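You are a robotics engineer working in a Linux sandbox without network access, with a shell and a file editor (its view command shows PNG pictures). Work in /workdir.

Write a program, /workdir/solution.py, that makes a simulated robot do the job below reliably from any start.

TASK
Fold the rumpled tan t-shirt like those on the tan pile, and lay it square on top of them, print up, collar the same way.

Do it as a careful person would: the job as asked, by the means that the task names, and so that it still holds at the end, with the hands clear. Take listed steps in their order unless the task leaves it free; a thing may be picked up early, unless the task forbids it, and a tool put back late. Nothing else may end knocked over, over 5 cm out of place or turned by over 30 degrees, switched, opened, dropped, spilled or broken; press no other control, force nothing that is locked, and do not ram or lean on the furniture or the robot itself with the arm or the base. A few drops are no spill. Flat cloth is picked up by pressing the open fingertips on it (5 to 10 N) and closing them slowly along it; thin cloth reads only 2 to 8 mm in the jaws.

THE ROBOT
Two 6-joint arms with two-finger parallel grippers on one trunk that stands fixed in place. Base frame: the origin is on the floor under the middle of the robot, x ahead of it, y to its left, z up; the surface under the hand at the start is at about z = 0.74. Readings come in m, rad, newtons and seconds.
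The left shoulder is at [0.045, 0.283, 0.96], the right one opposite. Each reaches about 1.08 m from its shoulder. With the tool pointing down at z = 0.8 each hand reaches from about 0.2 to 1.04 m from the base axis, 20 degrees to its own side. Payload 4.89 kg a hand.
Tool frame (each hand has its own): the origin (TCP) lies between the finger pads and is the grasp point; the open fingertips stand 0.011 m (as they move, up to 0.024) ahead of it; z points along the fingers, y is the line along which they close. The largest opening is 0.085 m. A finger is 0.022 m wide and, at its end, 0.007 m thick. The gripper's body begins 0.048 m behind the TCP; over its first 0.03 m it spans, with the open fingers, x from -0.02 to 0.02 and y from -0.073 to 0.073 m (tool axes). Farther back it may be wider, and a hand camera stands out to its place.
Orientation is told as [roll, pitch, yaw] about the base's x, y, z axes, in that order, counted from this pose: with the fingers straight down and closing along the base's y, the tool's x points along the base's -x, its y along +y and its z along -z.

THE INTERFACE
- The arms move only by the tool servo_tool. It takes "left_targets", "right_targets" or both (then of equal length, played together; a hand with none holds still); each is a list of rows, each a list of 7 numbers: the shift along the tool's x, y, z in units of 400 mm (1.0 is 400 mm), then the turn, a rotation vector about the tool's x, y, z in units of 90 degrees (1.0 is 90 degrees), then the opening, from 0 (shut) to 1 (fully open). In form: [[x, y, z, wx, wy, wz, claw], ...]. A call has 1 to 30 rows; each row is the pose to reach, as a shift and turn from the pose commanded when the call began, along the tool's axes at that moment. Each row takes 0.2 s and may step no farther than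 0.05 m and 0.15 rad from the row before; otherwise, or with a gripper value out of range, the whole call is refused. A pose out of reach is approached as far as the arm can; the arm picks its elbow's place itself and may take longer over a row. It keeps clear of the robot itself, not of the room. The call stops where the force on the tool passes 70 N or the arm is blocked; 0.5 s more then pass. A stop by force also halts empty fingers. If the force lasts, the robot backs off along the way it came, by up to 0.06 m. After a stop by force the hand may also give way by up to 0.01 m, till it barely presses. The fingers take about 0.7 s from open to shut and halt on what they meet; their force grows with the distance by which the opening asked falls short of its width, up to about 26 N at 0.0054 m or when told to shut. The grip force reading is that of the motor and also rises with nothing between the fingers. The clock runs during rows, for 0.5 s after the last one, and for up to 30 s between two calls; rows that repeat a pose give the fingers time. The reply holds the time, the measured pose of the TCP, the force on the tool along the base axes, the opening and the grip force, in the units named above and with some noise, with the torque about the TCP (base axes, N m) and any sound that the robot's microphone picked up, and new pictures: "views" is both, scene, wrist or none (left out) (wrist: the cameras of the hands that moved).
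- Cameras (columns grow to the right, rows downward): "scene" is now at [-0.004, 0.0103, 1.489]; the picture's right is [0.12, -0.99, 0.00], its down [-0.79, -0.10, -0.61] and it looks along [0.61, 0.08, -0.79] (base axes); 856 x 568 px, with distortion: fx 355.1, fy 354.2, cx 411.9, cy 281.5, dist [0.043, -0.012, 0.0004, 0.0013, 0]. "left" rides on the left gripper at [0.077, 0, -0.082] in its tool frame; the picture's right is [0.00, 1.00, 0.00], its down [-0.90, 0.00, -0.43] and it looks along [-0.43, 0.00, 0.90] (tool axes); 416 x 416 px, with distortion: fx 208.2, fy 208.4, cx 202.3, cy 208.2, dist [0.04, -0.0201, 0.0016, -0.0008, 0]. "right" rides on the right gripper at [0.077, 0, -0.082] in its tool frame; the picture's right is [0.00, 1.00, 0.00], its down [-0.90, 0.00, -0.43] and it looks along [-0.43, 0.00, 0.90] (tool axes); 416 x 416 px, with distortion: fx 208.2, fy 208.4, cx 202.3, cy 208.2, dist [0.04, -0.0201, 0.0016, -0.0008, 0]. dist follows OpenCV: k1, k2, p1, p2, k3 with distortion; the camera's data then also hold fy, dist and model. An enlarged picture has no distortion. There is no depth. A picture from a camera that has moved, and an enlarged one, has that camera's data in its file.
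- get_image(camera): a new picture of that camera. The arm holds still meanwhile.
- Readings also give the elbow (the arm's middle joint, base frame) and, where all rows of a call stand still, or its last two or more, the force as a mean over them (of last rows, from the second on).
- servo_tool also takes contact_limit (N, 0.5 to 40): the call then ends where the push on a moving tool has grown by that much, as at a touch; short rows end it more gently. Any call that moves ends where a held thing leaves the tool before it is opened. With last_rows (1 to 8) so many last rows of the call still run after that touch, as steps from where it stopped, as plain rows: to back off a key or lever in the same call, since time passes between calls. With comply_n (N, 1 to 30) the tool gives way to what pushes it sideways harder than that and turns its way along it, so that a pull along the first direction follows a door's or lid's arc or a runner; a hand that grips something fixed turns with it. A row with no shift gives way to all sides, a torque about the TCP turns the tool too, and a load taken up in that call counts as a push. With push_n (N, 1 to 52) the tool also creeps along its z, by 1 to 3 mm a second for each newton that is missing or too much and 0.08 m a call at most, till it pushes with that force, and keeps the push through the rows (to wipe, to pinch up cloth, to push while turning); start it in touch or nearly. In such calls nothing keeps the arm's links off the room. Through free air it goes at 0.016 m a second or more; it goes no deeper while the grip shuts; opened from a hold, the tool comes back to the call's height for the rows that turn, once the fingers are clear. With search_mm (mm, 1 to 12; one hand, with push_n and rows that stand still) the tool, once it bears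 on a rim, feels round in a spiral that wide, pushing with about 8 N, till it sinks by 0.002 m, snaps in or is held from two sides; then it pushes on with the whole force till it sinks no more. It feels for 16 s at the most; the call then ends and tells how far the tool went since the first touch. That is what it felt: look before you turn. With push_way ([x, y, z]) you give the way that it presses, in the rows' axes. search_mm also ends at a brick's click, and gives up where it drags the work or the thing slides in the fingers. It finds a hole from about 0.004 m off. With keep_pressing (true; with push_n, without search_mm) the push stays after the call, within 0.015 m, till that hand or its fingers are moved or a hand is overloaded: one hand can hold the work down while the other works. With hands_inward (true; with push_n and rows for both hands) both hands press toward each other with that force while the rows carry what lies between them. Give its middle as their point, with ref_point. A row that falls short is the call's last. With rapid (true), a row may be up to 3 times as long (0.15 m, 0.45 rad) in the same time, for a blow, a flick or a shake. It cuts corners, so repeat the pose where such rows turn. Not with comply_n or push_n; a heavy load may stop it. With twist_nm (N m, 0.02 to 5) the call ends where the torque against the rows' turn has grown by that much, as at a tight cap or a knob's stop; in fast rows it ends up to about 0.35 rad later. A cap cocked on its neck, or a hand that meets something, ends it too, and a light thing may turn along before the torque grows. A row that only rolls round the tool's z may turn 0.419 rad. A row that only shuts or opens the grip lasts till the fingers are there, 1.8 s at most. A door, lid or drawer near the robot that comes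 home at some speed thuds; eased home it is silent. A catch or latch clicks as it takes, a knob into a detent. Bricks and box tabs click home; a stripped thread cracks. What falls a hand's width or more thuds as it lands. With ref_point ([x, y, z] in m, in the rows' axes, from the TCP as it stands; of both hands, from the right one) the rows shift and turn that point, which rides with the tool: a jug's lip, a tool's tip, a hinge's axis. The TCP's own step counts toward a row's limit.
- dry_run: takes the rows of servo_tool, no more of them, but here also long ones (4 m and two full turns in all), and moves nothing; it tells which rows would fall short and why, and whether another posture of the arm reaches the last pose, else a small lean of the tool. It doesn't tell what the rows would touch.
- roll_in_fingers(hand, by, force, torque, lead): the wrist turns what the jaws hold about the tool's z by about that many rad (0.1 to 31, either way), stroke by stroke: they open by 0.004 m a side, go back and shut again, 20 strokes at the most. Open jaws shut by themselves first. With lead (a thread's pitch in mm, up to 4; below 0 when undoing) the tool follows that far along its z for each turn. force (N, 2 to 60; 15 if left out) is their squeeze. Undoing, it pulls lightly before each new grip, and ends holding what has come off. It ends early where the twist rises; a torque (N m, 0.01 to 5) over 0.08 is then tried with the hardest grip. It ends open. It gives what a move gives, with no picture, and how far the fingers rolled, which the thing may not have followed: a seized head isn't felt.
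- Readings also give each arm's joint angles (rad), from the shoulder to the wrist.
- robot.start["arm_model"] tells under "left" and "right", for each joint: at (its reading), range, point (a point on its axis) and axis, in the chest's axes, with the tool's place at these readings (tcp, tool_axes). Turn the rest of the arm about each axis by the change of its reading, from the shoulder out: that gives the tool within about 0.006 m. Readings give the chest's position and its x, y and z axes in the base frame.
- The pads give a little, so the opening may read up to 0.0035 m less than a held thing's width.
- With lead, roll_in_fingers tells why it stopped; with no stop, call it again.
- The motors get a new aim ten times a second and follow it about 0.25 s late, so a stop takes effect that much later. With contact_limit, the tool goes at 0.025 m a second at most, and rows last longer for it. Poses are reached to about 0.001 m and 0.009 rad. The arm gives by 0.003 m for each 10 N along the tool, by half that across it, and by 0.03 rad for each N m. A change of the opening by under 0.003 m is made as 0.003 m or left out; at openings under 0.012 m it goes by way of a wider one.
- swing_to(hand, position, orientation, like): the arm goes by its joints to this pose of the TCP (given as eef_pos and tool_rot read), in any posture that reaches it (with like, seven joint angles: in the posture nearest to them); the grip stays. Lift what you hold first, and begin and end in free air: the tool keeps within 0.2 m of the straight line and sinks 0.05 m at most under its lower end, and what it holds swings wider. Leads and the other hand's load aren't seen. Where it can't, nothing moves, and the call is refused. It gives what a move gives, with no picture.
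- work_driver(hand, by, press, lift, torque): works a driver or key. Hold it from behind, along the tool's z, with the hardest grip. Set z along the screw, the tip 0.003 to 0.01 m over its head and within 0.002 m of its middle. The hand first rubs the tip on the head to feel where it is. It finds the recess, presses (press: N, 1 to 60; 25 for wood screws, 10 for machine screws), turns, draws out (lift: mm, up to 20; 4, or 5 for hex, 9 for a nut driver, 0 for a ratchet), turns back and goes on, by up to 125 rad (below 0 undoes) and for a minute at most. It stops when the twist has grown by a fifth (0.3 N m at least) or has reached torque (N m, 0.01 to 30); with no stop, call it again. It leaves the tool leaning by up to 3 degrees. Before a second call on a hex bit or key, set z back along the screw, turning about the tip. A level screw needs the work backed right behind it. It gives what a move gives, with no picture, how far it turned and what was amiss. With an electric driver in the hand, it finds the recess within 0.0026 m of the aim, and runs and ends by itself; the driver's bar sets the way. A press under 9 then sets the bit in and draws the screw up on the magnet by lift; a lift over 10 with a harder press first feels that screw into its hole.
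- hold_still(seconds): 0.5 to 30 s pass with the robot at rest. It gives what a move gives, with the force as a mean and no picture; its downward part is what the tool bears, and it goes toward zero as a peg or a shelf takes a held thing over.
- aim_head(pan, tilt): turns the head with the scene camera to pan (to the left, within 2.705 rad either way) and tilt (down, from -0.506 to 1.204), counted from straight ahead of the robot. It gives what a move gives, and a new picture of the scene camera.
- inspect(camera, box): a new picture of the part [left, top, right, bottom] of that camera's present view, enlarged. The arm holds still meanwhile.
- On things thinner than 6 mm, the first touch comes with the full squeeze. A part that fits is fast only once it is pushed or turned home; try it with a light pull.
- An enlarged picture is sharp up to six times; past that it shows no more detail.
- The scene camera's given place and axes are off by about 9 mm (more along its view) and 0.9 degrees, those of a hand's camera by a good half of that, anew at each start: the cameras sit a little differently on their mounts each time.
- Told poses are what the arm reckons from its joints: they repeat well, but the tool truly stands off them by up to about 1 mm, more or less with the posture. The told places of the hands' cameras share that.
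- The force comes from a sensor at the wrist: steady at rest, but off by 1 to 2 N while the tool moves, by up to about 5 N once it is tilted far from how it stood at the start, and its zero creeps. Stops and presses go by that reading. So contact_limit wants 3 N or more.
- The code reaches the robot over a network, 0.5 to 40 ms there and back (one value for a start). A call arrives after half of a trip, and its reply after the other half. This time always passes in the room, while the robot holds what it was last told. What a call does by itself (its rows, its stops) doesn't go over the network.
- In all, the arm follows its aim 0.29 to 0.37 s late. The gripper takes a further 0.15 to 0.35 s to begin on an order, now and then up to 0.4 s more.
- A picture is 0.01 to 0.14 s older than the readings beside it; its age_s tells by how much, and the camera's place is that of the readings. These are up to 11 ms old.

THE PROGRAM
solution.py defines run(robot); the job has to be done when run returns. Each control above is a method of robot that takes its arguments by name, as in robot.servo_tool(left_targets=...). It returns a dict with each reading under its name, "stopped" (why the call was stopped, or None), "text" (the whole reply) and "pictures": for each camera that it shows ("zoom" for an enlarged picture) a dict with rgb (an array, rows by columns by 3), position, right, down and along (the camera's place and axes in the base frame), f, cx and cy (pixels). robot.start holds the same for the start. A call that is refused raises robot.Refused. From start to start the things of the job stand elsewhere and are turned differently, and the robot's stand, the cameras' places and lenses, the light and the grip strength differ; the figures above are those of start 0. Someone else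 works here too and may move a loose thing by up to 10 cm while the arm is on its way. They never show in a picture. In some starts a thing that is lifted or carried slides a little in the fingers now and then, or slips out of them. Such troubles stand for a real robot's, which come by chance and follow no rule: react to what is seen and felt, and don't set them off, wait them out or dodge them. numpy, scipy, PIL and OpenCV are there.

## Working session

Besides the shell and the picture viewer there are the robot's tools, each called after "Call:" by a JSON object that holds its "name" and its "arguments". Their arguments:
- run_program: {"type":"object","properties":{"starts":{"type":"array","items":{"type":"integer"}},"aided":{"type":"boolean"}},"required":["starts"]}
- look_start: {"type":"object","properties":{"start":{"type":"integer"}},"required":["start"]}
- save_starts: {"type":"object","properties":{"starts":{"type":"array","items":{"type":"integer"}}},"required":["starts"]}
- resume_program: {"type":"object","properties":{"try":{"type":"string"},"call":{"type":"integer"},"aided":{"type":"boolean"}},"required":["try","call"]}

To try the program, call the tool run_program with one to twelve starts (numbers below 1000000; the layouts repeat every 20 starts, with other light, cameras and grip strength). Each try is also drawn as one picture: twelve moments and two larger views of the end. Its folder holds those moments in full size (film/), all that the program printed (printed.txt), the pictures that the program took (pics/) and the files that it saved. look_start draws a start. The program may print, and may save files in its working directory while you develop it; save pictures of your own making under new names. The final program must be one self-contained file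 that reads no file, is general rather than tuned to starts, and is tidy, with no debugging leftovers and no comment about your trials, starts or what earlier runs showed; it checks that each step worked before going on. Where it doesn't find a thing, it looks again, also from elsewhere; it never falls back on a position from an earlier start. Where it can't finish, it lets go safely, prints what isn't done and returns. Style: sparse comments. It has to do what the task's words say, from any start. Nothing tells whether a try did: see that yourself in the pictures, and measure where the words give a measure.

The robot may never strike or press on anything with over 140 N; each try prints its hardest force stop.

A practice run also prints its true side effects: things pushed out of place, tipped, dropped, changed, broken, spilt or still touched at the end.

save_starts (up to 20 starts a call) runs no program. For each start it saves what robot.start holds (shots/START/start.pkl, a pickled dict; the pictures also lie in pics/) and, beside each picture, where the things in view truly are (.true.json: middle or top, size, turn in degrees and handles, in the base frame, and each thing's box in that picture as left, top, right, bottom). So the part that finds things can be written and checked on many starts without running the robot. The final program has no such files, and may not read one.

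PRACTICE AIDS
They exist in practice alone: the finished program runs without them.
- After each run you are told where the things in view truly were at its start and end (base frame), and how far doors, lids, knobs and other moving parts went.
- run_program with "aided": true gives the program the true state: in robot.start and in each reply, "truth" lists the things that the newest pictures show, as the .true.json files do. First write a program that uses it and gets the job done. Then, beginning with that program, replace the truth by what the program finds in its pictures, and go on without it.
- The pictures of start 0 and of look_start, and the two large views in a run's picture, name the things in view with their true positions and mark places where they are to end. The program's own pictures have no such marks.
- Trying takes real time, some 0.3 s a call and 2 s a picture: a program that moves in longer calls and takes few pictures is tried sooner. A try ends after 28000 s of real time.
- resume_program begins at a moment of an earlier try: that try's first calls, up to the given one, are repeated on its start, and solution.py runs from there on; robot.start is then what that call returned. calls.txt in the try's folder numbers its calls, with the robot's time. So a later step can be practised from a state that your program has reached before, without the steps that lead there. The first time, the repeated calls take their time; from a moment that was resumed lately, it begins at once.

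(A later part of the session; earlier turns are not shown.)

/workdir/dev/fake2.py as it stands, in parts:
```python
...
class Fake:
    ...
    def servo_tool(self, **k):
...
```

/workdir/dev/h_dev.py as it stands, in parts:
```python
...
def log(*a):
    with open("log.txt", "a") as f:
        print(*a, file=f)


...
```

View /workdir/pics/t.png

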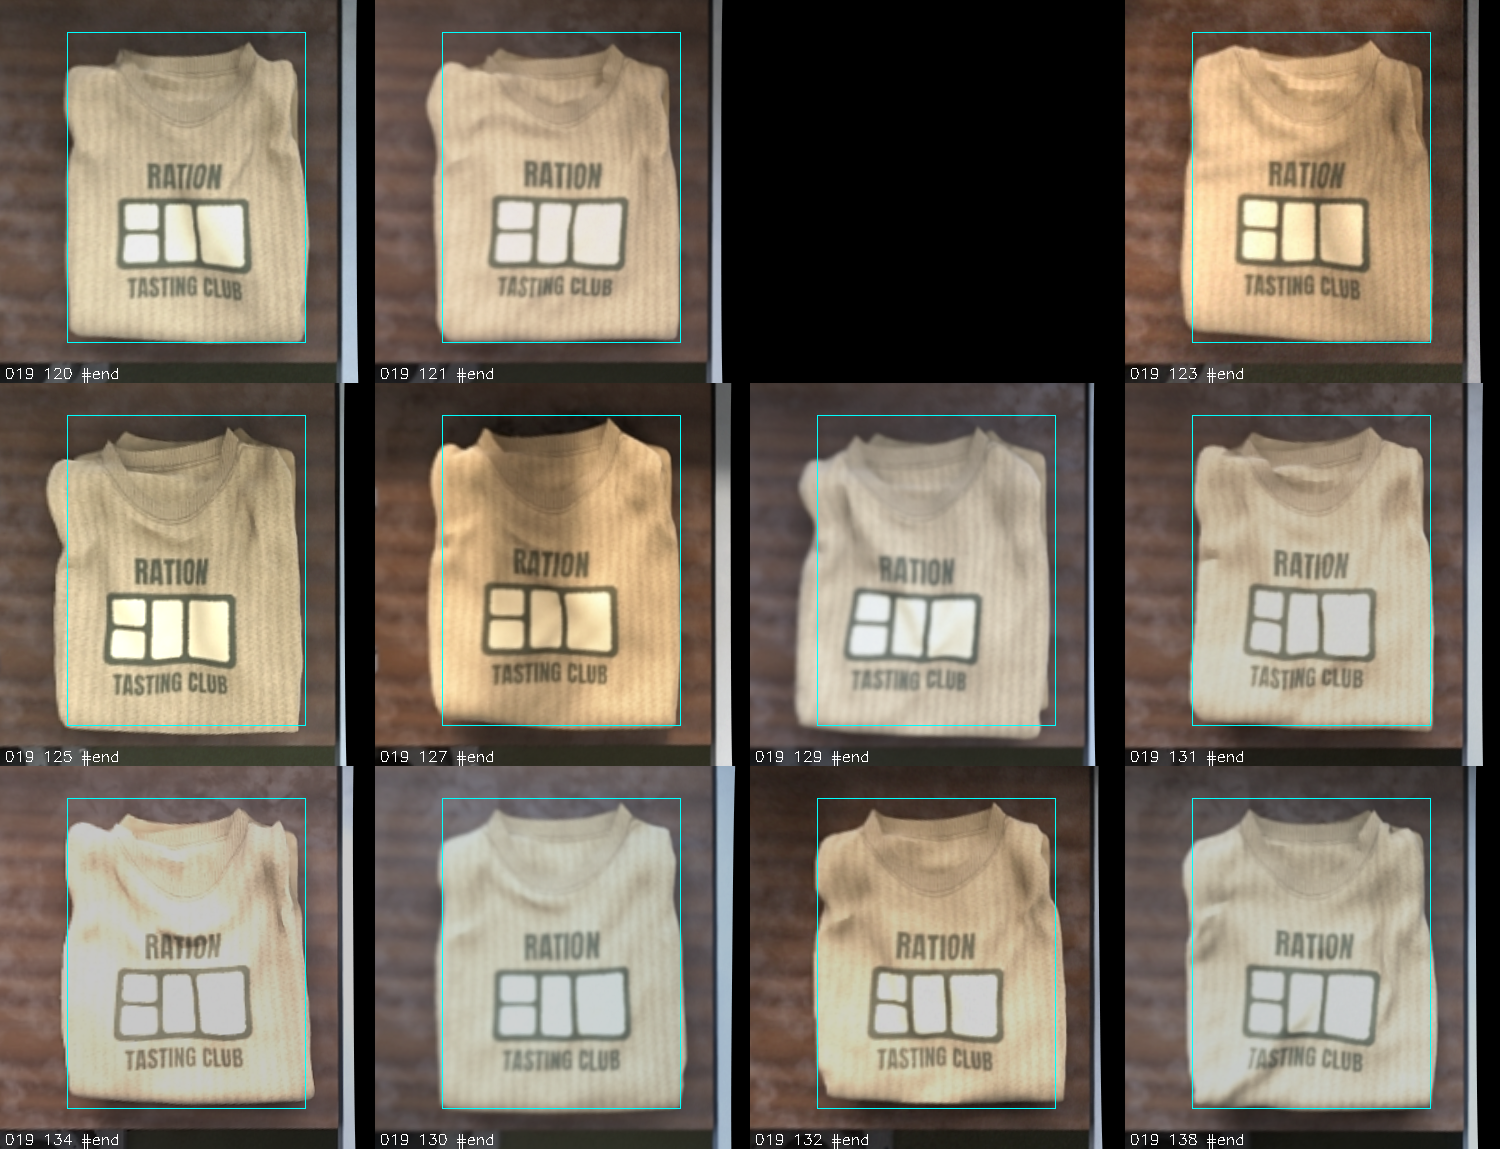

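```bash
cd /workdir && grep -v -E "^(DRIFT|REACH|PRINT)" runs/019_start122/log.txt | cut -c1-260 | sed -n 1,90p
```

```text
{'rounds': 2, 'release': (0.3, 0.03, 0.045, 0.025, 0.01)}
2 survey/views_from/travel t=3.1 real=8 | l [0.477, 0.26, 1.158] F=[0.1, 1.2, 0.3] o=85.1 g=0.1 | r [0.477, -0.28, 1.157] F=[-0.4, 0.2, -0.3] o=85.1 g=0.0 
4 survey/views_from/travel t=6.3 real=14 | l [0.61, 0.114, 1.017] F=[-0.7, 1.3, 0.0] o=85.1 g=0.1 | r [0.561, -0.267, 1.018] F=[-0.2, 0.7, 1.1] o=85.1 g=0.1 
5 survey/views_from/travel t=9.2 real=19 | l [0.618, 0.139, 1.078] F=[-0.1, 0.9, 0.3] o=85.1 g=0.1 | r [0.599, -0.508, 1.077] F=[0.3, 0.4, 0.1] o=85.1 g=0.1 
6 survey/views_from/travel t=13.4 real=26 | l [0.588, -0.028, 0.988] F=[-0.1, 0.8, 0.1] o=85.1 g=0.1 | r [0.539, -0.445, 1.018] F=[-0.3, 0.4, 0.8] o=85.1 g=0.0 
7 measure_pile/views_from/travel t=19.6 real=43 | l [0.588, -0.028, 0.988] F=[-0.5, 1.1, 0.0] o=85.1 g=0.1 | r [0.509, -0.538, 1.158] F=[0.6, 0.1, 0.1] o=85.1 g=0.0 
PILE 0.032 0.2901386320590973 0.358341783285141 [ 0.69014409 -0.55722845] 0.024091893569022194 TABLE 0.2745000123977661 0.972000002861023 0.4350000023841858
STEP spread next look 0
8 look/views_from/travel t=22.9 real=50 | l [0.673, 0.219, 1.159] F=[0.2, 0.0, 0.9] o=85.1 g=0.0 | r [0.673, -0.197, 1.157] F=[0.2, -0.4, 1.0] o=85.1 g=0.0 
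LOOK 0 after call 9 []
SPOTS 0 [[0.552, 0.257, 2.53], [0.6641, -0.0471, 1.33]]
10 approach/hover/travel t=28.3 real=60 | l [0.551, 0.257, 0.833] F=[-0.2, 0.8, -0.1] o=39.9 g=0.0 | r [0.664, -0.048, 0.832] F=[-0.1, 0.5, 0.0] o=39.6 g=0.1 
12 pinch/press/move t=30.2 real=75 | l [0.551, 0.257, 0.767] F=[-0.4, 0.7, 0.1] o=39.9 g=0.1 | r [0.664, -0.048, 0.767] F=[0.8, -0.5, 0.1] o=39.6 g=0.0 
13 pinch/press/stay t=31.4 real=104 | l [0.551, 0.257, 0.765] F=[-1.5, 1.0, 9.1] o=40.3 g=0.4 | r [0.665, -0.047, 0.765] F=[-1.6, -0.8, 10.4] o=40.3 g=1.6 
14 pinch/grip/stay t=37.1 real=243 | l [0.552, 0.257, 0.766] F=[-1.1, -0.2, 9.1] o=5.0 g=4.7 | r [0.664, -0.047, 0.767] F=[-0.2, 0.8, 7.9] o=5.3 g=4.4 
15 spread/carry/move t=42.7 real=399 | l [0.541, 0.4, 1.435] F=[-1.0, 0.2, 0.1] o=4.0 g=3.2 | r [0.269, 0.234, 1.485] F=[0.6, 1.1, 1.3] o=4.3 g=1.9 
16 spread/carry/move t=43.6 real=419 | l [0.548, 0.383, 1.418] F=[-0.2, 0.9, -1.6] o=4.0 g=2.8 | r [0.277, 0.22, 1.468] F=[0.1, 1.4, 1.0] o=0.0 g=20.5 stopped in row 1 (right hand): the held thing left the tool; the commanded pose is now the measured one
TROUBLE stopped in row 1 (right hand): the held thing left the tool; the commanded pose is now the measured one
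17 retry/put_down/move t=48.7 real=490 | l [0.902, 0.017, 0.791] F=[-0.6, 0.4, 1.0] o=4.0 g=2.9 | r [0.631, -0.146, 0.788] F=[0.2, 1.8, 1.5] o=0.0 g=20.1 
18 let_go/grip/stay t=50.2 real=509 | l [0.902, 0.017, 0.79] F=[-0.1, 0.4, 0.0] o=24.8 g=0.0 | r [0.631, -0.146, 0.788] F=[0.5, 0.4, 1.6] o=24.8 g=0.0 
19 put_down/let_go/move t=51.6 real=523 | l [0.896, 0.03, 0.877] F=[-0.5, 0.0, 0.7] o=24.8 g=0.1 | r [0.617, -0.157, 0.872] F=[-0.1, 0.5, 1.3] o=24.8 g=0.0 
STEP turn_back next look 1
20 look/views_from/travel t=57.8 real=530 | l [0.674, 0.218, 1.158] F=[-1.1, 0.4, -0.3] o=24.8 g=0.1 | r [0.675, -0.198, 1.158] F=[-0.1, 0.0, -0.6] o=24.8 g=0.0 
22 look/views_from/travel t=59.9 real=535 | l [0.555, 0.132, 1.097] F=[-1.0, 0.4, 0.4] o=24.8 g=0.0 | r [0.554, -0.272, 1.097] F=[0.4, 0.4, -0.2] o=24.8 g=0.1 
24 look/views_from/travel t=63.2 real=543 | l [0.775, 0.26, 1.099] F=[0.2, 0.0, -0.3] o=24.8 g=0.0 | r [0.775, -0.143, 1.098] F=[0.8, -0.4, 0.5] o=24.8 g=0.1 
LOOK 1 after call 25 []
SPOTS 1 [[0.6198, 0.3051, 1.57], [0.8996, -0.002, 1.57]]
26 approach/hover/travel t=68.0 real=550 | l [0.62, 0.306, 0.832] F=[-0.9, -0.4, 0.7] o=34.7 g=0.2 | r [0.896, -0.002, 0.831] F=[-0.8, 0.3, 1.0] o=34.7 g=0.0 
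28 pinch/press/move t=69.9 real=567 | l [0.62, 0.306, 0.769] F=[-2.1, 0.8, 6.2] o=35.3 g=0.6 | r [0.895, -0.002, 0.771] F=[-1.3, 0.2, 5.3] o=35.3 g=0.6 
29 pinch/press/stay t=71.2 real=589 | l [0.62, 0.306, 0.768] F=[-0.4, 0.4, 7.0] o=35.3 g=0.8 | r [0.895, -0.002, 0.771] F=[-1.4, -0.3, 6.7] o=35.6 g=1.3 
30 pinch/grip/stay t=76.8 real=710 | l [0.62, 0.305, 0.77] F=[-1.0, -1.5, 8.0] o=7.9 g=4.3 | r [0.896, -0.002, 0.773] F=[-1.2, 0.1, 8.2] o=3.6 g=24.7 
31 shake_out/carry/move t=80.2 real=770 | l [0.64, 0.269, 1.31] F=[0.9, 0.0, -1.2] o=4.0 g=24.7 | r [0.855, 0.015, 1.302] F=[0.3, 0.6, 0.4] o=3.3 g=24.8 
32 shake_out/put_down/move t=85.4 real=862 | l [0.66, 0.06, 0.793] F=[0.1, 0.9, 1.3] o=4.0 g=25.0 | r [0.875, -0.195, 0.787] F=[-0.4, 1.4, 1.5] o=3.3 g=25.2 
33 let_go/grip/stay t=86.9 real=887 | l [0.66, 0.06, 0.793] F=[-0.3, 0.3, -0.2] o=25.1 g=0.0 | r [0.874, -0.195, 0.788] F=[-0.5, 0.5, 1.1] o=25.1 g=0.1 
34 put_down/let_go/move t=88.4 real=907 | l [0.66, 0.06, 0.884] F=[0.1, 1.2, -0.3] o=25.1 g=0.0 | r [0.856, -0.204, 0.869] F=[0.4, 1.9, 0.7] o=25.1 g=0.0 
MISSED the collar is hidden
35 let_go/grip/stay t=89.2 real=916 | l [0.66, 0.06, 0.883] F=[0.1, 1.0, 0.0] o=25.1 g=0.0 | r [0.856, -0.204, 0.869] F=[0.8, 1.3, 0.5] o=25.1 g=0.1 
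36 put_down/let_go/move t=90.7 real=918 | l [0.66, 0.06, 0.973] F=[-0.3, 0.3, 0.1] o=25.1 g=0.0 | r [0.836, -0.211, 0.952] F=[0.3, 1.1, 1.9] o=25.1 g=0.1 
37 look/views_from/travel t=94.2 real=924 | l [0.674, 0.218, 1.158] F=[-0.2, 0.5, 0.0] o=25.1 g=0.0 | r [0.674, -0.197, 1.158] F=[0.1, 0.1, 0.4] o=25.1 g=0.2 
39 look/views_from/travel t=97.1 real=931 | l [0.555, 0.132, 1.099] F=[-0.9, 0.1, -0.3] o=25.1 g=0.1 | r [0.555, -0.272, 1.098] F=[-0.2, 0.0, 0.0] o=25.1 g=0.0 
41 look/views_from/travel t=100.6 real=937 | l [0.775, 0.262, 1.098] F=[-0.6, 0.4, 0.0] o=25.1 g=0.1 | r [0.774, -0.142, 1.099] F=[0.2, 0.6, 0.5] o=25.1 g=0.1 
LOOK 2 after call 42 []
SPOTS 2 [[0.6411, 0.1467, 1.57], [0.8132, -0.1659, 1.57]]
43 approach/hover/travel t=104.5 real=944 | l [0.641, 0.145, 0.833] F=[-0.4, 0.1, 0.7] o=35.3 g=0.2 | r [0.813, -0.165, 0.832] F=[-0.4, 0.2, 0.5] o=35.3 g=0.1 
45 pinch/press/move t=106.3 real=964 | l [0.642, 0.145, 0.773] F=[-2.8, -0.9, 14.2] o=36.3 g=2.2 | r [0.813, -0.166, 0.769] F=[-0.4, -0.2, 2.8] o=35.3 g=0.6 
46 pinch/press/stay t=107.6 real=985 | l [0.642, 0.145, 0.774] F=[-3.2, -0.5, 9.2] o=34.7 g=1.3 | r [0.813, -0.166, 0.768] F=[-1.4, 0.2, 7.1] o=35.6 g=0.6 
47 pinch/grip/stay t=109.6 real=1027 | l [0.642, 0.146, 0.774] F=[-0.4, -1.1, 6.0] o=2.0 g=19.2 | r [0.813, -0.165, 0.769] F=[-0.8, 1.1, 8.3] o=2.0 g=24.7 
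48 shake_out/carry/move t=113.8 real=1083 | l [0.651, 0.107, 1.309] F=[-0.3, 0.1, -1.7] o=2.0 g=20.5 | r [0.783, -0.136, 1.307] F=[-0.8, 0.0, 0.8] o=1.7 g=24.5 
49 shake_out/put_down/move t=118.9 real=1152 | l [0.704, 0.054, 0.794] F=[-0.3, 1.1, 0.2] o=2.0 g=19.7 | r [0.835, -0.187, 0.792] F=[-0.9, 0.8, 0.7] o=1.7 g=25.0 
50 let_go/grip/stay t=120.4 real=1172 | l [0.705, 0.054, 0.794] F=[-0.7, 0.9, 0.3] o=24.8 g=0.0 | r [0.836, -0.187, 0.791] F=[-0.5, 0.7, 1.3] o=24.8 g=0.1 
51 put_down/let_go/move t=121.8 real=1190 | l [0.703, 0.055, 0.883] F=[-0.7, 1.3, -0.2] o=25.1 g=0.1 | r [0.826, -0.191, 0.88] F=[-0.5, 0.9, 1.0] o=24.8 g=0.1 
MISSED the collar is hidden
52 let_go/grip/stay t=122.7 real=1194 | l [0.703, 0.055, 0.883] F=[-0.5, 1.2, -0.5] o=25.1 g=0.0 | r [0.826, -0.191, 0.879] F=[-0.7, 0.9, 1.2] o=24.8 g=0.0 
53 put_down/let_go/move t=124.2 real=1195 | l [0.7, 0.056, 0.973] F=[0.1, 0.2, -0.1] o=25.1 g=0.1 | r [0.816, -0.195, 0.967] F=[-0.1, 0.6, 0.1] o=24.8 g=0.0 
54 look/views_from/travel t=128.3 real=1201 | l [0.674, 0.219, 1.158] F=[-1.0, 0.3, -0.1] o=24.8 g=0.1 | r [0.674, -0.198, 1.159] F=[0.0, -0.1, 0.1] o=24.8 g=0.2 
LOOK 3 after call 55 []
STEP spread next look 4
56 look/views_from/travel t=130.6 real=1206 | l [0.674, 0.219, 1.158] F=[-0.5, 0.6, 0.5] o=24.8 g=0.1 | r [0.674, -0.199, 1.158] F=[-0.1, 0.4, -0.2] o=24.8 g=0.1 
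58 look/views_from/travel t=132.7 real=1211 | l [0.555, 0.131, 1.098] F=[-0.2, -0.1, -0.2] o=24.8 g=0.0 | r [0.555, -0.272, 1.098] F=[0.0, 0.3, -0.1] o=24.8 g=0.1 
LOOK 4 after call 59 []
SPOTS 4 [[0.5504, 0.1192, -0.36], [0.7911, 0.0172, -0.91]]
60 approach/hover/travel t=140.5 real=1221 | l [0.765, 0.044, 0.85] F=[-0.6, 0.3, 0.3] o=39.9 g=0.0 | r [0.52, -0.3, 1.024] F=[0.4, -1.1, 0.7] o=39.6 g=0.0 
61 approach/hover/travel t=144.8 real=1226 | l [0.791, 0.018, 0.833] F=[-0.3, -0.2, 0.0] o=39.9 g=0.1 | r [0.55, 0.119, 0.832] F=[0.4, 0.4, 0.4] o=39.6 g=0.1 
63 pinch/press/move t=146.7 real=1248 | l [0.791, 0.017, 0.769] F=[-0.4, 0.9, 4.5] o=39.9 g=0.2 | r [0.551, 0.119, 0.769] F=[0.0, -0.9, 5.9] o=39.9 g=0.6 
64 pinch/press/stay t=147.9 real=1280 | l [0.792, 0.016, 0.768] F=[-1.0, 0.5, 7.1] o=40.9 g=1.1 | r [0.551, 0.119, 0.769] F=[-0.6, -0.9, 7.2] o=39.9 g=0.8 
65 pinch/grip/stay t=153.6 real=1439 | l [0.792, 0.017, 0.77] F=[0.0, 0.1, 7.9] o=7.9 g=6.9 | r [0.551, 0.12, 0.769] F=[0.7, 1.1, 7.1] o=2.6 g=10.2 
66 spread/carry/move t=158.8 real=1553 | l [0.486, 0.368, 1.513] F=[-0.9, -0.1, -1.2] o=3.6 g=24.6 | r [0.267, 0.236, 1.484] F=[1.1, 1.2, 2.2] o=2.3 g=9.3 
67 spread/carry/move t=165.7 real=1695 | l [0.808, -0.239, 0.78] F=[-2.2, 1.2, 5.3] o=3.6 g=24.8 | r [0.588, -0.329, 0.777] F=[-0.8, 1.2, 0.5] o=2.3 g=9.8 
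68 let_go/grip/stay t=167.9 real=1744 | l [0.808, -0.24, 0.782] F=[0.2, -0.2, 2.9] o=25.1 g=0.0 | r [0.588, -0.329, 0.778] F=[-1.0, 1.3, -0.1] o=25.7 g=0.1 
69 spread/let_go/move t=169.4 real=1768 | l [0.801, -0.229, 0.864] F=[-0.9, -0.2, 0.7] o=25.7 g=0.0 | r [0.585, -0.324, 0.867] F=[-0.4, 0.1, 0.0] o=25.7 g=0.0 
STEP turn_over next look 5
70 look/views_from/travel t=175.2 real=1776 | l [0.674, 0.216, 1.16] F=[-0.1, -0.4, -0.2] o=25.7 g=0.0 | r [0.675, -0.2, 1.158] F=[0.2, 0.0, 0.9] o=25.7 g=0.0 
72 look/views_from/travel t=178.1 real=1783 | l [0.554, 0.133, 1.098] F=[-1.2, 0.5, -0.4] o=25.7 g=0.1 | r [0.554, -0.272, 1.099] F=[0.3, 0.4, 0.3] o=25.7 g=0.0 
74 look/views_from/travel t=180.6 real=1789 | l [0.774, 0.263, 1.1] F=[-0.4, -0.5, -0.4] o=25.7 g=0.0 | r [0.774, -0.141, 1.1] F=[-0.1, 0.6, -0.1] o=25.7 g=0.1 
LOOK 5 after call 75 []
TROUBLE the shirt is not spread out
76 let_go/grip/stay t=182.0 real=1792 | l [0.774, 0.263, 1.099] F=[-0.3, -0.5, 0.2] o=25.7 g=0.1 | r [0.774, -0.142, 1.1] F=[0.5, 0.1, -1.0] o=25.7 g=0.0 
77 put_down/let_go/move t=183.4 real=1794 | l [0.774, 0.263, 1.189] F=[-1.3, -0.3, -1.0] o=25.7 g=0.1 | r [0.774, -0.142, 1.188] F=[0.1, -0.5, 0.1] o=25.7 g=0.0 
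STEP turn_back next look 6
78 look/views_from/travel t=185.6 real=1798 | l [0.674, 0.218, 1.158] F=[-1.1, 0.7, 0.1] o=25.7 g=0.1 | r [0.674, -0.198, 1.159] F=[-0.4, -0.6, -0.1] o=25.7 g=0.1 
80 look/views_from/travel t=187.7 real=1804 | l [0.554, 0.132, 1.098] F=[-0.6, 0.5, 0.3] o=25.7 g=0.1 | r [0.555, -0.272, 1.098] F=[-0.5, -0.3, 0.1] o=25.7 g=0.0 
82 look/views_from/travel t=191.1 real=1810 | l [0.774, 0.261, 1.099] F=[-0.1, 0.0, 0.2] o=25.7 g=0.0 | r [0.774, -0.143, 1.099] F=[0.3, -0.2, 0.3] o=25.7 g=0.0 
LOOK 6 after call 83 []
SPOTS 6 [[0.619, -0.0562, 1.57], [0.7452, -0.2814, 1.57]]
84 approach/hover/travel t=195.8 real=1836 | l [0.619, -0.056, 0.833] F=[-0.4, -0.1, -0.2] o=35.6 g=0.1 | r [0.745, -0.28, 0.833] F=[0.6, -0.1, 0.3] o=35.6 g=0.1 
86 pinch/press/move t=199.2 real=1913 | l [0.618, -0.055, 0.768] F=[0.0, -0.3, 1.6] o=35.6 g=0.2 | r [0.747, -0.279, 0.772] F=[1.6, 2.5, 13.1] o=37.3 g=4.0 
87 pinch/press/stay t=200.5 real=1939 | l [0.618, -0.056, 0.766] F=[-2.3, 1.2, 7.9] o=36.0 g=0.1 | r [0.747, -0.28, 0.774] F=[1.5, 1.3, 9.0] o=36.3 g=1.9 
88 pinch/grip/stay t=202.9 real=2013 | l [0.619, -0.056, 0.768] F=[-1.6, -1.2, 8.6] o=4.3 g=24.4 | r [0.747, -0.28, 0.776] F=[0.9, 0.2, 8.4] o=5.6 g=16.7 
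89 shake_out/carry/move t=206.4 real=2087 | l [0.631, -0.088, 1.308] F=[-0.7, -0.2, -0.3] o=4.0 g=24.8 | r [0.723, -0.249, 1.31] F=[-0.5, 0.6, -0.6] o=5.3 g=15.5 
90 shake_out/put_down/move t=211.9 real=2177 | l [0.725, 0.016, 0.792] F=[-0.7, 0.0, 0.2] o=4.0 g=25.0 | r [0.818, -0.141, 0.793] F=[0.3, 0.9, 0.3] o=5.3 g=15.5 
```

View /workdir/runs/019_start122/film.png

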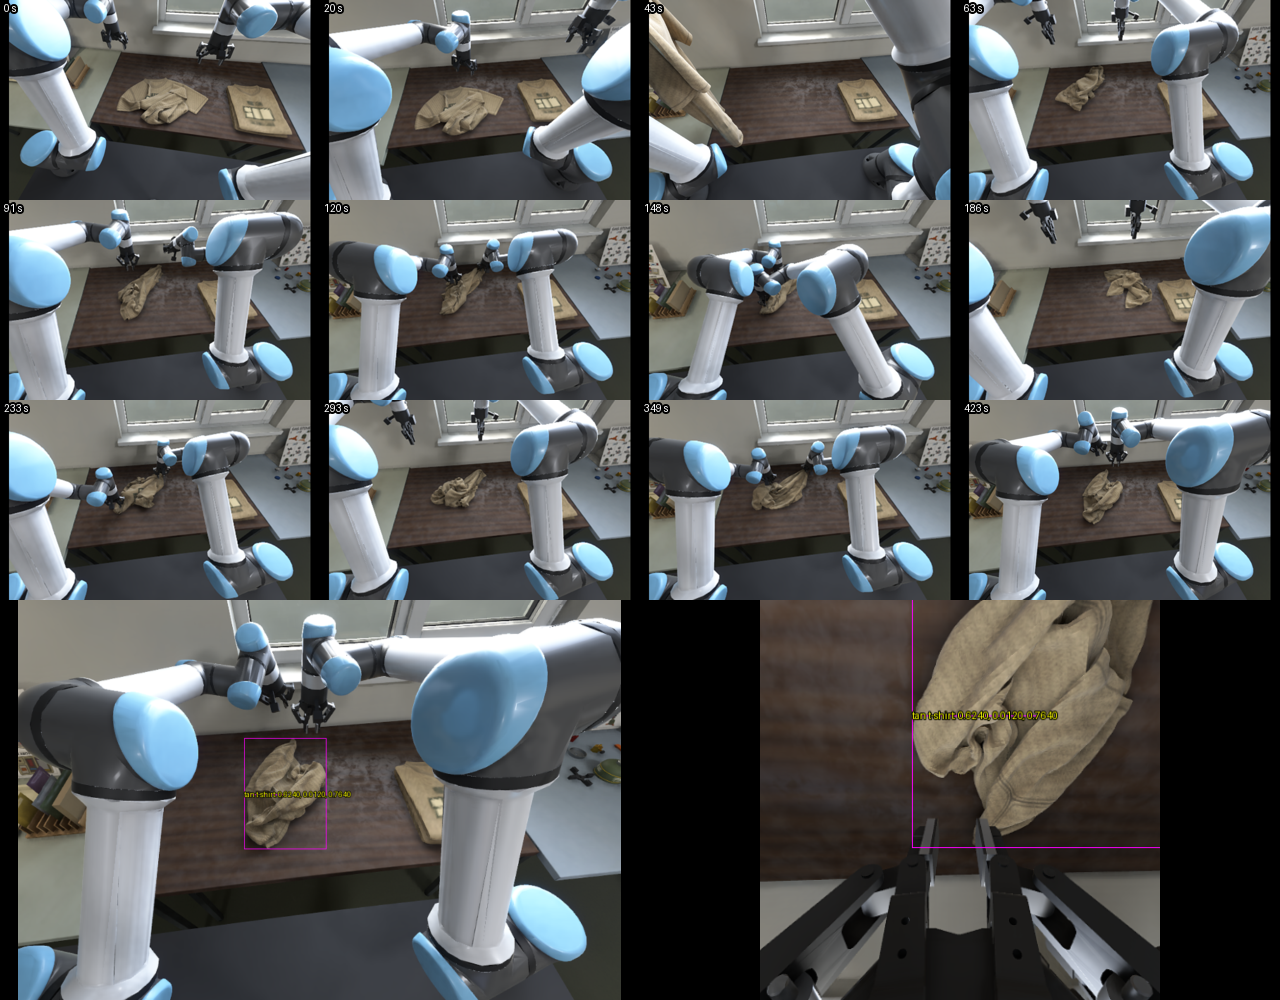

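```bash
cd /workdir && cat > /tmp/g.py <<'E'
import glob,re
for d in sorted(glob.glob('runs/01[579]_*')):
    L=[l for l in open(d+'/log.txt') if re.match(r'\d+ ',l)]
    out=[];n=0
    for i,l in enumerate(L):
        if 'pinch/grip' in l:
            n+=1
            if n>2: break
            t=lambda l: float(re.search(r't=([\d.]+)',l).group(1))
            og=lambda l: ' '.join(f'{a}/{b}' for a,b in re.findall(r'o=([\d.]+) g=([\d.]+)',l))
            out.append(f'{t(l)-t(L[i-1]):.1f}s {og(l)} > {og(L[i+1])}')
    print(d[5:].replace('_start',' '), ' || '.join(out))
E
python /tmp/g.py
```

```text
015 84 5.6s 3.1/24.8 4.3/7.5 > 2.7/25.1 3.9/5.9 || 3.5s 3.9/24.9 3.5/24.7 > 3.5/24.6 3.5/24.5
015 85 5.7s 5.5/3.6 3.5/24.6 > 3.1/24.5 3.5/24.4 || 5.7s 3.9/19.0 5.1/3.6 > 3.9/18.1 3.1/25.1
015 87 5.7s 5.2/5.2 3.6/29.7 > 2.3/30.1 3.2/29.7 || 5.7s 4.0/11.3 4.3/18.6 > 3.6/10.5 3.6/30.1
015 88 5.7s 3.7/41.3 4.4/9.0 > 3.7/42.2 3.9/7.6 || 5.6s 6.0/4.6 3.7/41.0 > 3.7/42.8 3.2/39.8
015 89 5.6s 2.9/26.3 4.3/5.4 > 2.5/26.7 4.3/4.9 || 1.4s 3.6/26.5 3.6/26.8 > 3.2/27.3 3.2/26.2
015 91 5.6s 5.6/5.1 3.6/24.4 > 4.8/2.8 3.6/24.5 || 5.6s 4.0/24.8 6.7/2.9 > 3.6/24.7 4.0/24.7
015 92 5.6s 4.4/9.2 4.0/10.6 > 4.0/7.6 3.5/10.1 || 5.5s 4.4/10.8 3.5/35.2 > 4.0/8.3 3.5/34.6
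015 93 5.6s 4.0/25.0 4.8/6.4 > 3.6/24.6 4.3/5.6 || 3.3s 3.6/24.6 3.6/24.6 > 3.2/24.9 3.2/24.8
015 95 3.0s 3.7/32.1 3.7/32.8 > 3.7/32.9 3.7/33.0 || 5.7s 3.7/8.5 4.4/7.1 > 3.2/7.7 3.9/5.9
015 96 5.7s 5.3/5.2 4.8/6.4 > 3.9/2.9 4.4/5.4 || 5.7s 4.4/4.1 3.9/24.8 > 3.9/3.3 3.7/24.7
015 97 5.7s 4.4/6.8 4.0/37.4 > 4.0/5.7 3.6/36.6 || 5.6s 3.6/7.9 4.4/10.4 > 3.2/6.2 4.0/9.0
015 99 5.7s 3.9/3.3 3.5/27.5 > 2.3/27.5 3.5/27.9 || 5.7s 4.7/7.0 3.5/27.5 > 3.9/5.6 3.1/27.8
017 100 1.4s 3.0/29.5 4.1/29.2 > 2.2/29.4 3.7/28.9 || 5.6s 4.4/4.2 3.7/28.5 > 3.0/29.0 3.7/28.8
017 101 5.6s 4.3/3.6 4.1/7.0 > 2.9/21.5 3.6/5.3 || 5.7s 5.5/2.5 6.5/4.0 > 2.9/21.6 3.6/21.7
017 104 5.7s 3.6/4.5 4.4/8.6 > 2.0/36.7 4.1/7.9 || 5.6s 4.8/4.5 5.3/6.9 > 3.2/36.8 4.4/4.5
017 105 5.6s 2.8/16.6 3.6/40.3 > 2.8/15.3 3.6/39.9 || 2.6s 3.6/39.9 3.2/39.6 > 3.6/39.3 3.2/38.8
017 107 5.6s 4.1/8.0 4.1/13.9 > 3.7/6.2 4.1/14.2 || 2.6s 4.1/28.1 3.1/40.1 > 4.1/27.0 3.1/39.8
017 109 5.5s 4.0/7.4 4.3/9.9 > 3.7/5.3 4.0/8.8 || 1.6s 4.0/36.2 3.7/35.9 > 3.7/36.1 3.7/35.7
017 110 1.6s 3.1/35.4 3.1/36.0 > 3.1/35.9 3.1/35.4 || 5.7s 4.8/10.1 3.6/36.2 > 4.5/7.8 3.6/35.8
017 111 5.6s 2.9/7.5 3.5/32.8 > 2.3/6.0 3.2/32.1 || 5.6s 4.9/3.7 3.5/32.4 > 2.9/32.4 3.2/33.0
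017 112 5.6s 3.1/6.2 5.3/7.6 > 2.8/4.8 4.5/4.7 || 2.0s 3.9/21.5 3.6/36.7 > 3.6/37.0 3.1/36.5
017 113 5.8s 5.0/4.6 4.0/22.2 > 4.3/3.0 3.6/22.7 || 5.7s 4.3/5.8 4.0/22.4 > 3.6/3.9 3.6/23.1
017 114 5.8s 4.4/5.3 4.0/17.6 > 4.0/4.5 3.6/28.8 || 5.7s 4.4/8.7 4.7/7.2 > 4.0/6.2 4.4/5.5
017 118 5.7s 4.6/5.6 6.1/3.5 > 4.2/3.4 3.4/20.0 || 2.1s 4.6/11.8 4.6/12.4 > 3.4/19.7 4.2/12.0
019 120 5.7s 4.8/4.7 4.0/22.7 > 2.4/22.7 3.6/23.0 || 1.5s 3.6/23.2 4.4/22.5 > 3.6/22.0 4.0/23.0
019 121 5.7s 3.6/11.6 4.4/7.8 > 3.2/11.0 4.0/6.8 || 5.6s 4.0/41.4 3.6/14.6 > 3.6/40.2 3.6/14.0
019 122 5.7s 5.0/4.7 5.3/4.4 > 4.0/3.2 4.3/1.9 || 5.6s 7.9/4.3 3.6/24.7 > 4.0/24.7 3.3/24.8
019 123 5.7s 3.1/14.2 4.4/6.7 > 2.7/13.6 4.4/5.8 || 3.3s 3.1/36.8 3.7/36.6 > 2.7/37.3 3.1/36.4
019 125 5.6s 5.7/4.5 5.3/3.6 > 3.2/20.7 4.8/2.6 || 5.7s 3.6/21.0 6.7/3.3 > 3.2/20.4 4.0/21.1
019 127 5.8s 3.6/10.1 4.8/8.3 > 3.6/10.0 4.4/7.7 || 5.7s 6.4/4.5 6.8/3.6 > 3.2/31.5 3.2/32.2
019 129 2.6s 4.0/22.5 3.7/22.6 > 3.7/22.4 3.7/22.8 || 5.7s 5.3/5.7 4.0/23.1 > 4.0/3.9 3.7/23.2
019 130 5.7s 3.3/6.9 4.3/7.2 > 3.3/6.5 4.0/5.8 || 5.7s 3.3/24.8 5.6/3.8 > 2.6/25.1 3.6/24.8
019 131 1.8s 2.4/42.3 3.5/41.8 > 2.4/42.1 3.2/42.3 || 2.4s 3.5/41.3 3.5/38.6 > 3.5/42.0 3.5/38.4
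019 132 1.5s 2.7/21.7 4.1/21.8 > 2.7/21.5 3.5/22.4 || 5.7s 3.5/7.9 4.3/21.8 > 3.2/6.9 4.1/21.6
019 134 5.7s 5.7/4.9 4.3/5.4 > 2.7/25.1 4.1/3.2 || 5.7s 5.1/4.3 3.5/24.7 > 2.7/25.3 3.5/24.4
019 138 5.6s 2.9/10.0 3.6/14.3 > 2.5/9.1 3.6/13.6 || 5.7s 5.1/4.7 3.2/44.1 > 3.2/44.2 3.2/43.2
```

```bash
cd /workdir && cp solution.py dev/last_r14.py && sed -n 10,18p runs/019_start122/calls.txt | cut -c1-200 && cat > solution.py <<'E'
import numpy as np
def run(robot):
    def show(tag, r):
        print(tag, f"t={r['time_s']:.1f}", *[f"{h[0]} z={r[h+'_eef_pos'][2]:.4f} Fz={r[h+'_ft_force'][2]} o={r[h+'_opening']*1000:.1f} g={r[h+'_grip_force']}" for h in ("left", "right")], r.get("stopped"))
    def go(l, r, dz=0, n=1, **k):
        res = robot.servo_tool(left_targets=[[0, 0, dz / .4, 0, 0, 0, l / .085]] * n, right_targets=[[0, 0, dz / .4, 0, 0, 0, r / .085]] * n, **k)
        show((l, r, dz), res)
        return res
    show("start", robot.start)
    print(robot.start.get("text", "")[:600])
    go(0.003, 0.001)
    go(0, 0)
    go(0, 0, -0.003)
    go(0.006, 0.003)
    go(0, 0)
E
```

```text
10 28.3 s servo_tool
11 28.3 s inspect
12 30.2 s servo_tool
13 31.4 s servo_tool
14 37.1 s servo_tool
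15 42.7 s servo_tool
16 43.6 s servo_tool
17 48.7 s servo_tool
18 50.2 s servo_tool
```

Call:
{"name": "resume_program", "arguments": {"try": "019_start122", "call": 14}}

```text
start 122: the program ran to its end; ended at 53 s after 5 calls; force stops 0; side effects: club tee is still touched; picture: runs/020_start122/film.png
truly, at the start (base frame, m): tan t-shirt middle [0.482, 0.018, 0.751], its own corners (two of the hem, then the upper outer ends) [[0.555, -0.017, 0.764], [0.324, 0.106, 0.764], [0.567, -0.276, 0.741], [0.4, 0.311, 0.741]], the middle of its top edge [0.682, 0.088, 0.742], 46% lying open; stew carton middle [0.624, 0.659, 0.809], turned -91.0 degrees; heater sleeve middle [0.624, 0.706, 0.806], turned -91.0 degrees
truly, at the end (base frame, m): tan t-shirt middle [0.485, 0.021, 0.752], its own corners (two of the hem, then the upper outer ends) [[0.556, -0.01, 0.764], [0.324, 0.105, 0.764], [0.585, -0.264, 0.741], [0.421, 0.314, 0.741]], the middle of its top edge [0.658, 0.08, 0.742], 43% lying open; stew carton middle [0.624, 0.659, 0.809], turned -91.0 degrees
start t=37.1 l z=0.7663 Fz=9.1 o=5.0 g=4.7 r z=0.7667 Fz=7.9 o=5.3 g=4.4 None
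time_s: 37.1
left_eef_pos: [0.5517, 0.2569, 0.7663]
left_tool_rot: [0.003, -0.003, 0.965]
left_ft_force: [-1.1, -0.2, 9.1]
left_ft_torque: [-0.05, 0.1, -0.04]
left_opening: 0.005
left_grip_force: 4.7
left_joint angles: [0.061, 0.468, 0.0, 2.11, 2.576, 1.574, 1.026]
left_elbow: [0.251, 0.4011, 1.3398]
right_eef_pos: [0.6645, -0.0463, 0.7667]
right_tool_rot: [0.0, -0.004, -0.244]
right_ft_force: [-0.2, 0.8, 7.9]
right_ft_torque: [-0.01, -0.02, 0.0]
right_opening: 0.0053
right_grip_force: 4.4
right_joint angles: [0.365, 0.78, 0.0, 1.496, 2.279, 1.573, 0.609]
right_elbow: [0.337, -0.3071, 1.2619]

(0.003, 0.001, 0) t=43.6 l z=0.7674 Fz=0.4 o=4.3 g=3.7 r z=0.7667 Fz=8.2 o=5.3 g=3.9 None
(0, 0, 0) t=49.3 l z=0.7674 Fz=0.7 o=4.3 g=3.8 r z=0.7667 Fz=8.1 o=5.3 g=4.2 None
(0, 0, -0.003) t=50.1 l z=0.7670 Fz=3.6 o=4.0 g=3.8 r z=0.7669 Fz=3.9 o=5.3 g=4.4 None
(0.006, 0.003, 0) t=51.8 l z=0.7670 Fz=2.9 o=6.9 g=0.5 r z=0.7674 Fz=1.2 o=4.3 g=5.4 None
(0, 0, 0) t=53.1 l z=0.7669 Fz=2.9 o=3.3 g=24.2 r z=0.7672 Fz=2.1 o=3.6 g=24.6 None
```

```bash
cd /workdir && sed -i 's/if n>2: break/if n<3 or n>5: continue/; s/01\[579\]/01[79]/' /tmp/g.py && python /tmp/g.py
```

```text
017 100 5.6s 3.0/28.7 4.4/6.9 > 2.2/28.7 4.1/6.6 || 2.0s 3.3/28.9 3.7/28.8 > 3.0/28.4 3.3/28.9 || 2.8s 4.8/28.8 4.4/29.0 > 4.8/28.5 3.7/29.4
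017 101 4.8s 3.1/21.9 3.6/21.3 > 2.9/22.0 3.6/21.9 || 5.6s 6.5/6.8 6.7/5.6 > 5.3/3.3 3.6/22.3 || 1.8s 5.5/16.9 4.3/21.8 > 5.3/15.3 4.3/22.1
017 104 3.0s 2.4/36.2 3.6/37.4 > 2.4/36.8 3.6/36.5 || 5.6s 4.1/8.2 4.1/11.0 > 3.6/6.4 3.6/8.7 || 1.6s 8.3/20.7 6.8/28.5 > 7.7/17.1 6.8/27.6
017 105 5.6s 2.4/39.6 6.0/6.6 > 2.4/40.0 3.6/39.8 || 5.6s 4.8/7.9 5.2/5.1 > 4.4/5.4 3.2/39.7 || 5.6s 7.6/32.0 8.4/17.7 > 7.2/30.4 7.2/13.4
017 107 5.7s 2.4/39.3 4.1/14.8 > 2.4/40.1 3.7/14.5 || 1.9s 3.1/40.1 4.8/39.7 > 3.1/39.8 4.4/39.7 || 2.3s 8.5/38.5 8.5/28.9 > 8.2/36.9 7.5/26.4
017 109 5.5s 2.5/35.3 4.3/6.5 > 2.5/35.4 4.0/5.2 || 2.0s 3.7/36.1 4.0/35.5 > 3.1/35.7 3.7/36.5 || 5.6s 8.1/30.3 8.1/17.2 > 7.7/29.0 6.8/14.2
017 110 5.7s 2.5/36.2 4.8/6.5 > 2.5/35.8 4.5/4.3 || 5.6s 3.9/8.1 3.6/35.5 > 3.6/6.9 3.1/36.6 || 2.0s 9.5/36.2 6.7/31.0 > 8.7/33.5 6.7/31.7
017 111 5.7s 2.3/32.2 4.3/5.5 > 2.3/33.3 4.1/4.9 || 5.7s 4.9/7.8 4.3/32.4 > 4.9/6.8 4.1/32.9 || 5.7s 3.5/32.9 6.1/4.0 > 3.5/32.7 2.3/32.7
017 112 2.4s 2.5/36.9 3.6/36.8 > 2.5/37.1 3.6/37.1 || 5.6s 3.6/37.3 4.8/8.3 > 3.6/36.9 3.9/5.2 || 5.7s 7.3/26.9 7.6/13.4 > 6.7/25.7 6.4/8.6
017 113 5.7s 2.5/23.2 4.0/8.2 > 2.5/22.4 3.6/7.7 || 5.7s 5.0/5.4 4.3/22.8 > 4.0/2.5 3.6/22.5 || 2.1s 7.9/19.0 6.8/19.2 > 7.2/17.3 6.5/17.9
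017 114 2.3s 2.5/29.3 4.0/25.3 > 2.5/29.0 4.0/24.7 || 5.7s 3.6/28.8 6.5/10.4 > 3.2/28.4 4.4/28.9 || 2.4s 9.1/25.0 8.4/27.8 > 8.4/23.3 7.2/25.4
017 118 5.7s 2.7/19.8 4.2/6.3 > 2.7/19.8 3.0/5.3 || 5.6s 4.9/5.1 6.1/5.5 > 4.2/3.8 4.9/2.8 || 5.6s 6.8/9.2 7.2/6.7 > 4.9/19.7 2.7/19.7
019 120 1.9s 3.2/22.8 4.0/13.9 > 3.2/22.5 3.6/23.5 || 2.1s 5.2/16.4 4.4/22.3 > 4.0/14.1 3.6/22.5 || 2.1s 9.6/18.5 7.2/17.4 > 8.8/17.1 6.8/16.3
019 121 2.2s 2.3/42.0 3.2/41.3 > 2.3/41.8 3.2/41.0 || 5.7s 2.3/41.8 6.4/6.1 > 2.0/41.5 3.2/42.0 || 2.1s 8.5/39.1 6.8/27.2 > 8.1/36.6 6.4/25.0
019 122 2.0s 2.0/19.2 2.0/24.7 > 2.0/20.5 1.7/24.5 || 5.7s 7.9/6.9 2.6/10.2 > 3.6/24.6 2.3/9.3 || 2.4s 4.3/24.4 5.6/16.7 > 4.0/24.8 5.3/15.5
019 123 5.6s 2.4/36.7 3.7/13.6 > 2.4/36.6 3.1/11.5 || 5.7s 4.4/7.0 4.4/36.6 > 3.7/3.7 4.4/36.5 || 2.1s 8.2/36.2 7.1/33.4 > 7.5/35.7 6.5/31.5
019 125 5.6s 4.4/20.4 4.0/7.0 > 4.0/21.0 3.6/5.9 || 5.6s 3.6/21.3 6.3/6.1 > 3.2/20.7 3.6/21.1 || 1.9s 9.2/18.0 12.0/17.7 > 7.6/15.2 11.1/16.2
019 127 1.5s 2.4/32.1 2.4/31.8 > 2.4/31.7 2.4/31.6 || 5.8s 4.4/31.9 6.4/12.3 > 3.6/31.7 4.4/32.1 || 2.2s 8.0/27.4 8.4/28.8 > 7.6/26.8 7.6/26.5
019 129 5.7s 2.5/22.8 5.6/3.9 > 2.5/22.6 5.3/2.8 || 1.7s 4.0/22.9 4.0/22.7 > 3.7/23.2 3.7/23.0 || 2.1s 8.4/16.8 8.4/22.7 > 7.7/15.2 8.1/23.0
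019 130 1.4s 2.6/24.4 2.6/24.8 > 2.6/24.2 2.6/24.4 || 5.6s 5.0/24.9 5.0/7.4 > 4.3/24.8 4.0/4.6 || 2.4s 8.9/20.1 7.9/24.6 > 7.6/17.5 7.6/23.4
019 131 1.4s 2.4/41.9 3.5/41.9 > 2.4/41.4 3.5/41.4 || 5.5s 4.5/7.1 5.1/6.5 > 4.0/5.1 2.9/42.2 || 1.6s 7.7/24.5 6.1/33.5 > 6.7/22.7 6.1/31.6
019 132 5.7s 2.4/22.3 5.1/4.4 > 2.4/22.2 2.7/21.9 || 6.4s 4.9/21.5 4.1/21.8 > 4.3/21.7 3.2/21.5 || 2.0s 8.1/20.1 9.2/22.1 > 6.5/16.6 6.7/17.8
019 134 5.7s 2.7/25.1 5.9/2.9 > 2.7/24.6 2.7/25.0 || 5.6s 3.5/25.3 6.5/6.0 > 3.2/24.7 5.1/3.5 || 5.6s 8.1/22.5 8.4/10.5 > 7.6/21.1 7.3/7.7
019 138 2.8s 2.5/43.5 3.6/43.7 > 2.5/43.5 3.6/43.8 || 5.6s 5.5/8.7 4.4/10.2 > 2.9/43.7 4.0/6.7 || 1.6s 8.0/42.5 7.6/35.9 > 7.6/40.0 7.2/34.3
```

```bash
cd /workdir && cat > solution.py <<'E'
import numpy as np
def run(robot):
    def show(tag, r):
        print(tag, f"t={r['time_s']:.1f}", *[f"{h[0]} z={r[h+'_eef_pos'][2]:.4f} Fz={r[h+'_ft_force'][2]} o={r[h+'_opening']*1000:.1f} g={r[h+'_grip_force']}" for h in ("left", "right")], r.get("stopped"))
    def go(l, r, dz=0, **k):
        res = robot.servo_tool(left_targets=[[0, 0, dz / .4, 0, 0, 0, x / .085] for x in l], right_targets=[[0, 0, dz / .4, 0, 0, 0, x / .085] for x in r], **k)
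        show((l, r, dz), res)
        return res
    show("start", robot.start)
    go([0.006, 0], [0.008, 0], push_n=8)
    go([0], [0], -0.03)
E
```

```text
(no output)
```

Call:
{"name": "resume_program", "arguments": {"try": "019_start122", "call": 13}}

```text
start 122: the program ran to its end; ended at 40 s after 2 calls; force stops 0; side effects: club tee is still touched; picture: runs/021_start122/film.png
truly, at the start (base frame, m): tan t-shirt middle [0.482, 0.018, 0.751], its own corners (two of the hem, then the upper outer ends) [[0.555, -0.017, 0.764], [0.324, 0.106, 0.764], [0.567, -0.276, 0.741], [0.4, 0.311, 0.741]], the middle of its top edge [0.682, 0.088, 0.742], 46% lying open; stew carton middle [0.624, 0.659, 0.809], turned -91.0 degrees; heater sleeve middle [0.624, 0.706, 0.806], turned -91.0 degrees
truly, at the end (base frame, m): tan t-shirt middle [0.487, 0.022, 0.754], its own corners (two of the hem, then the upper outer ends) [[0.557, -0.009, 0.77], [0.324, 0.105, 0.763], [0.589, -0.261, 0.741], [0.424, 0.314, 0.741]], the middle of its top edge [0.654, 0.082, 0.759], 42% lying open; stew carton middle [0.624, 0.659, 0.809], turned -91.0 degrees
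start t=31.4 l z=0.7645 Fz=9.1 o=40.3 g=0.2 r z=0.7650 Fz=10.4 o=40.3 g=1.6 None
([0.006, 0], [0.008, 0], 0) t=38.7 l z=0.7667 Fz=7.5 o=5.9 g=4.1 r z=0.7669 Fz=7.9 o=5.9 g=2.0 None
([0], [0], -0.03) t=40.2 l z=0.7931 Fz=-0.6 o=3.3 g=24.6 r z=0.7939 Fz=-1.1 o=3.6 g=25.1 None
```

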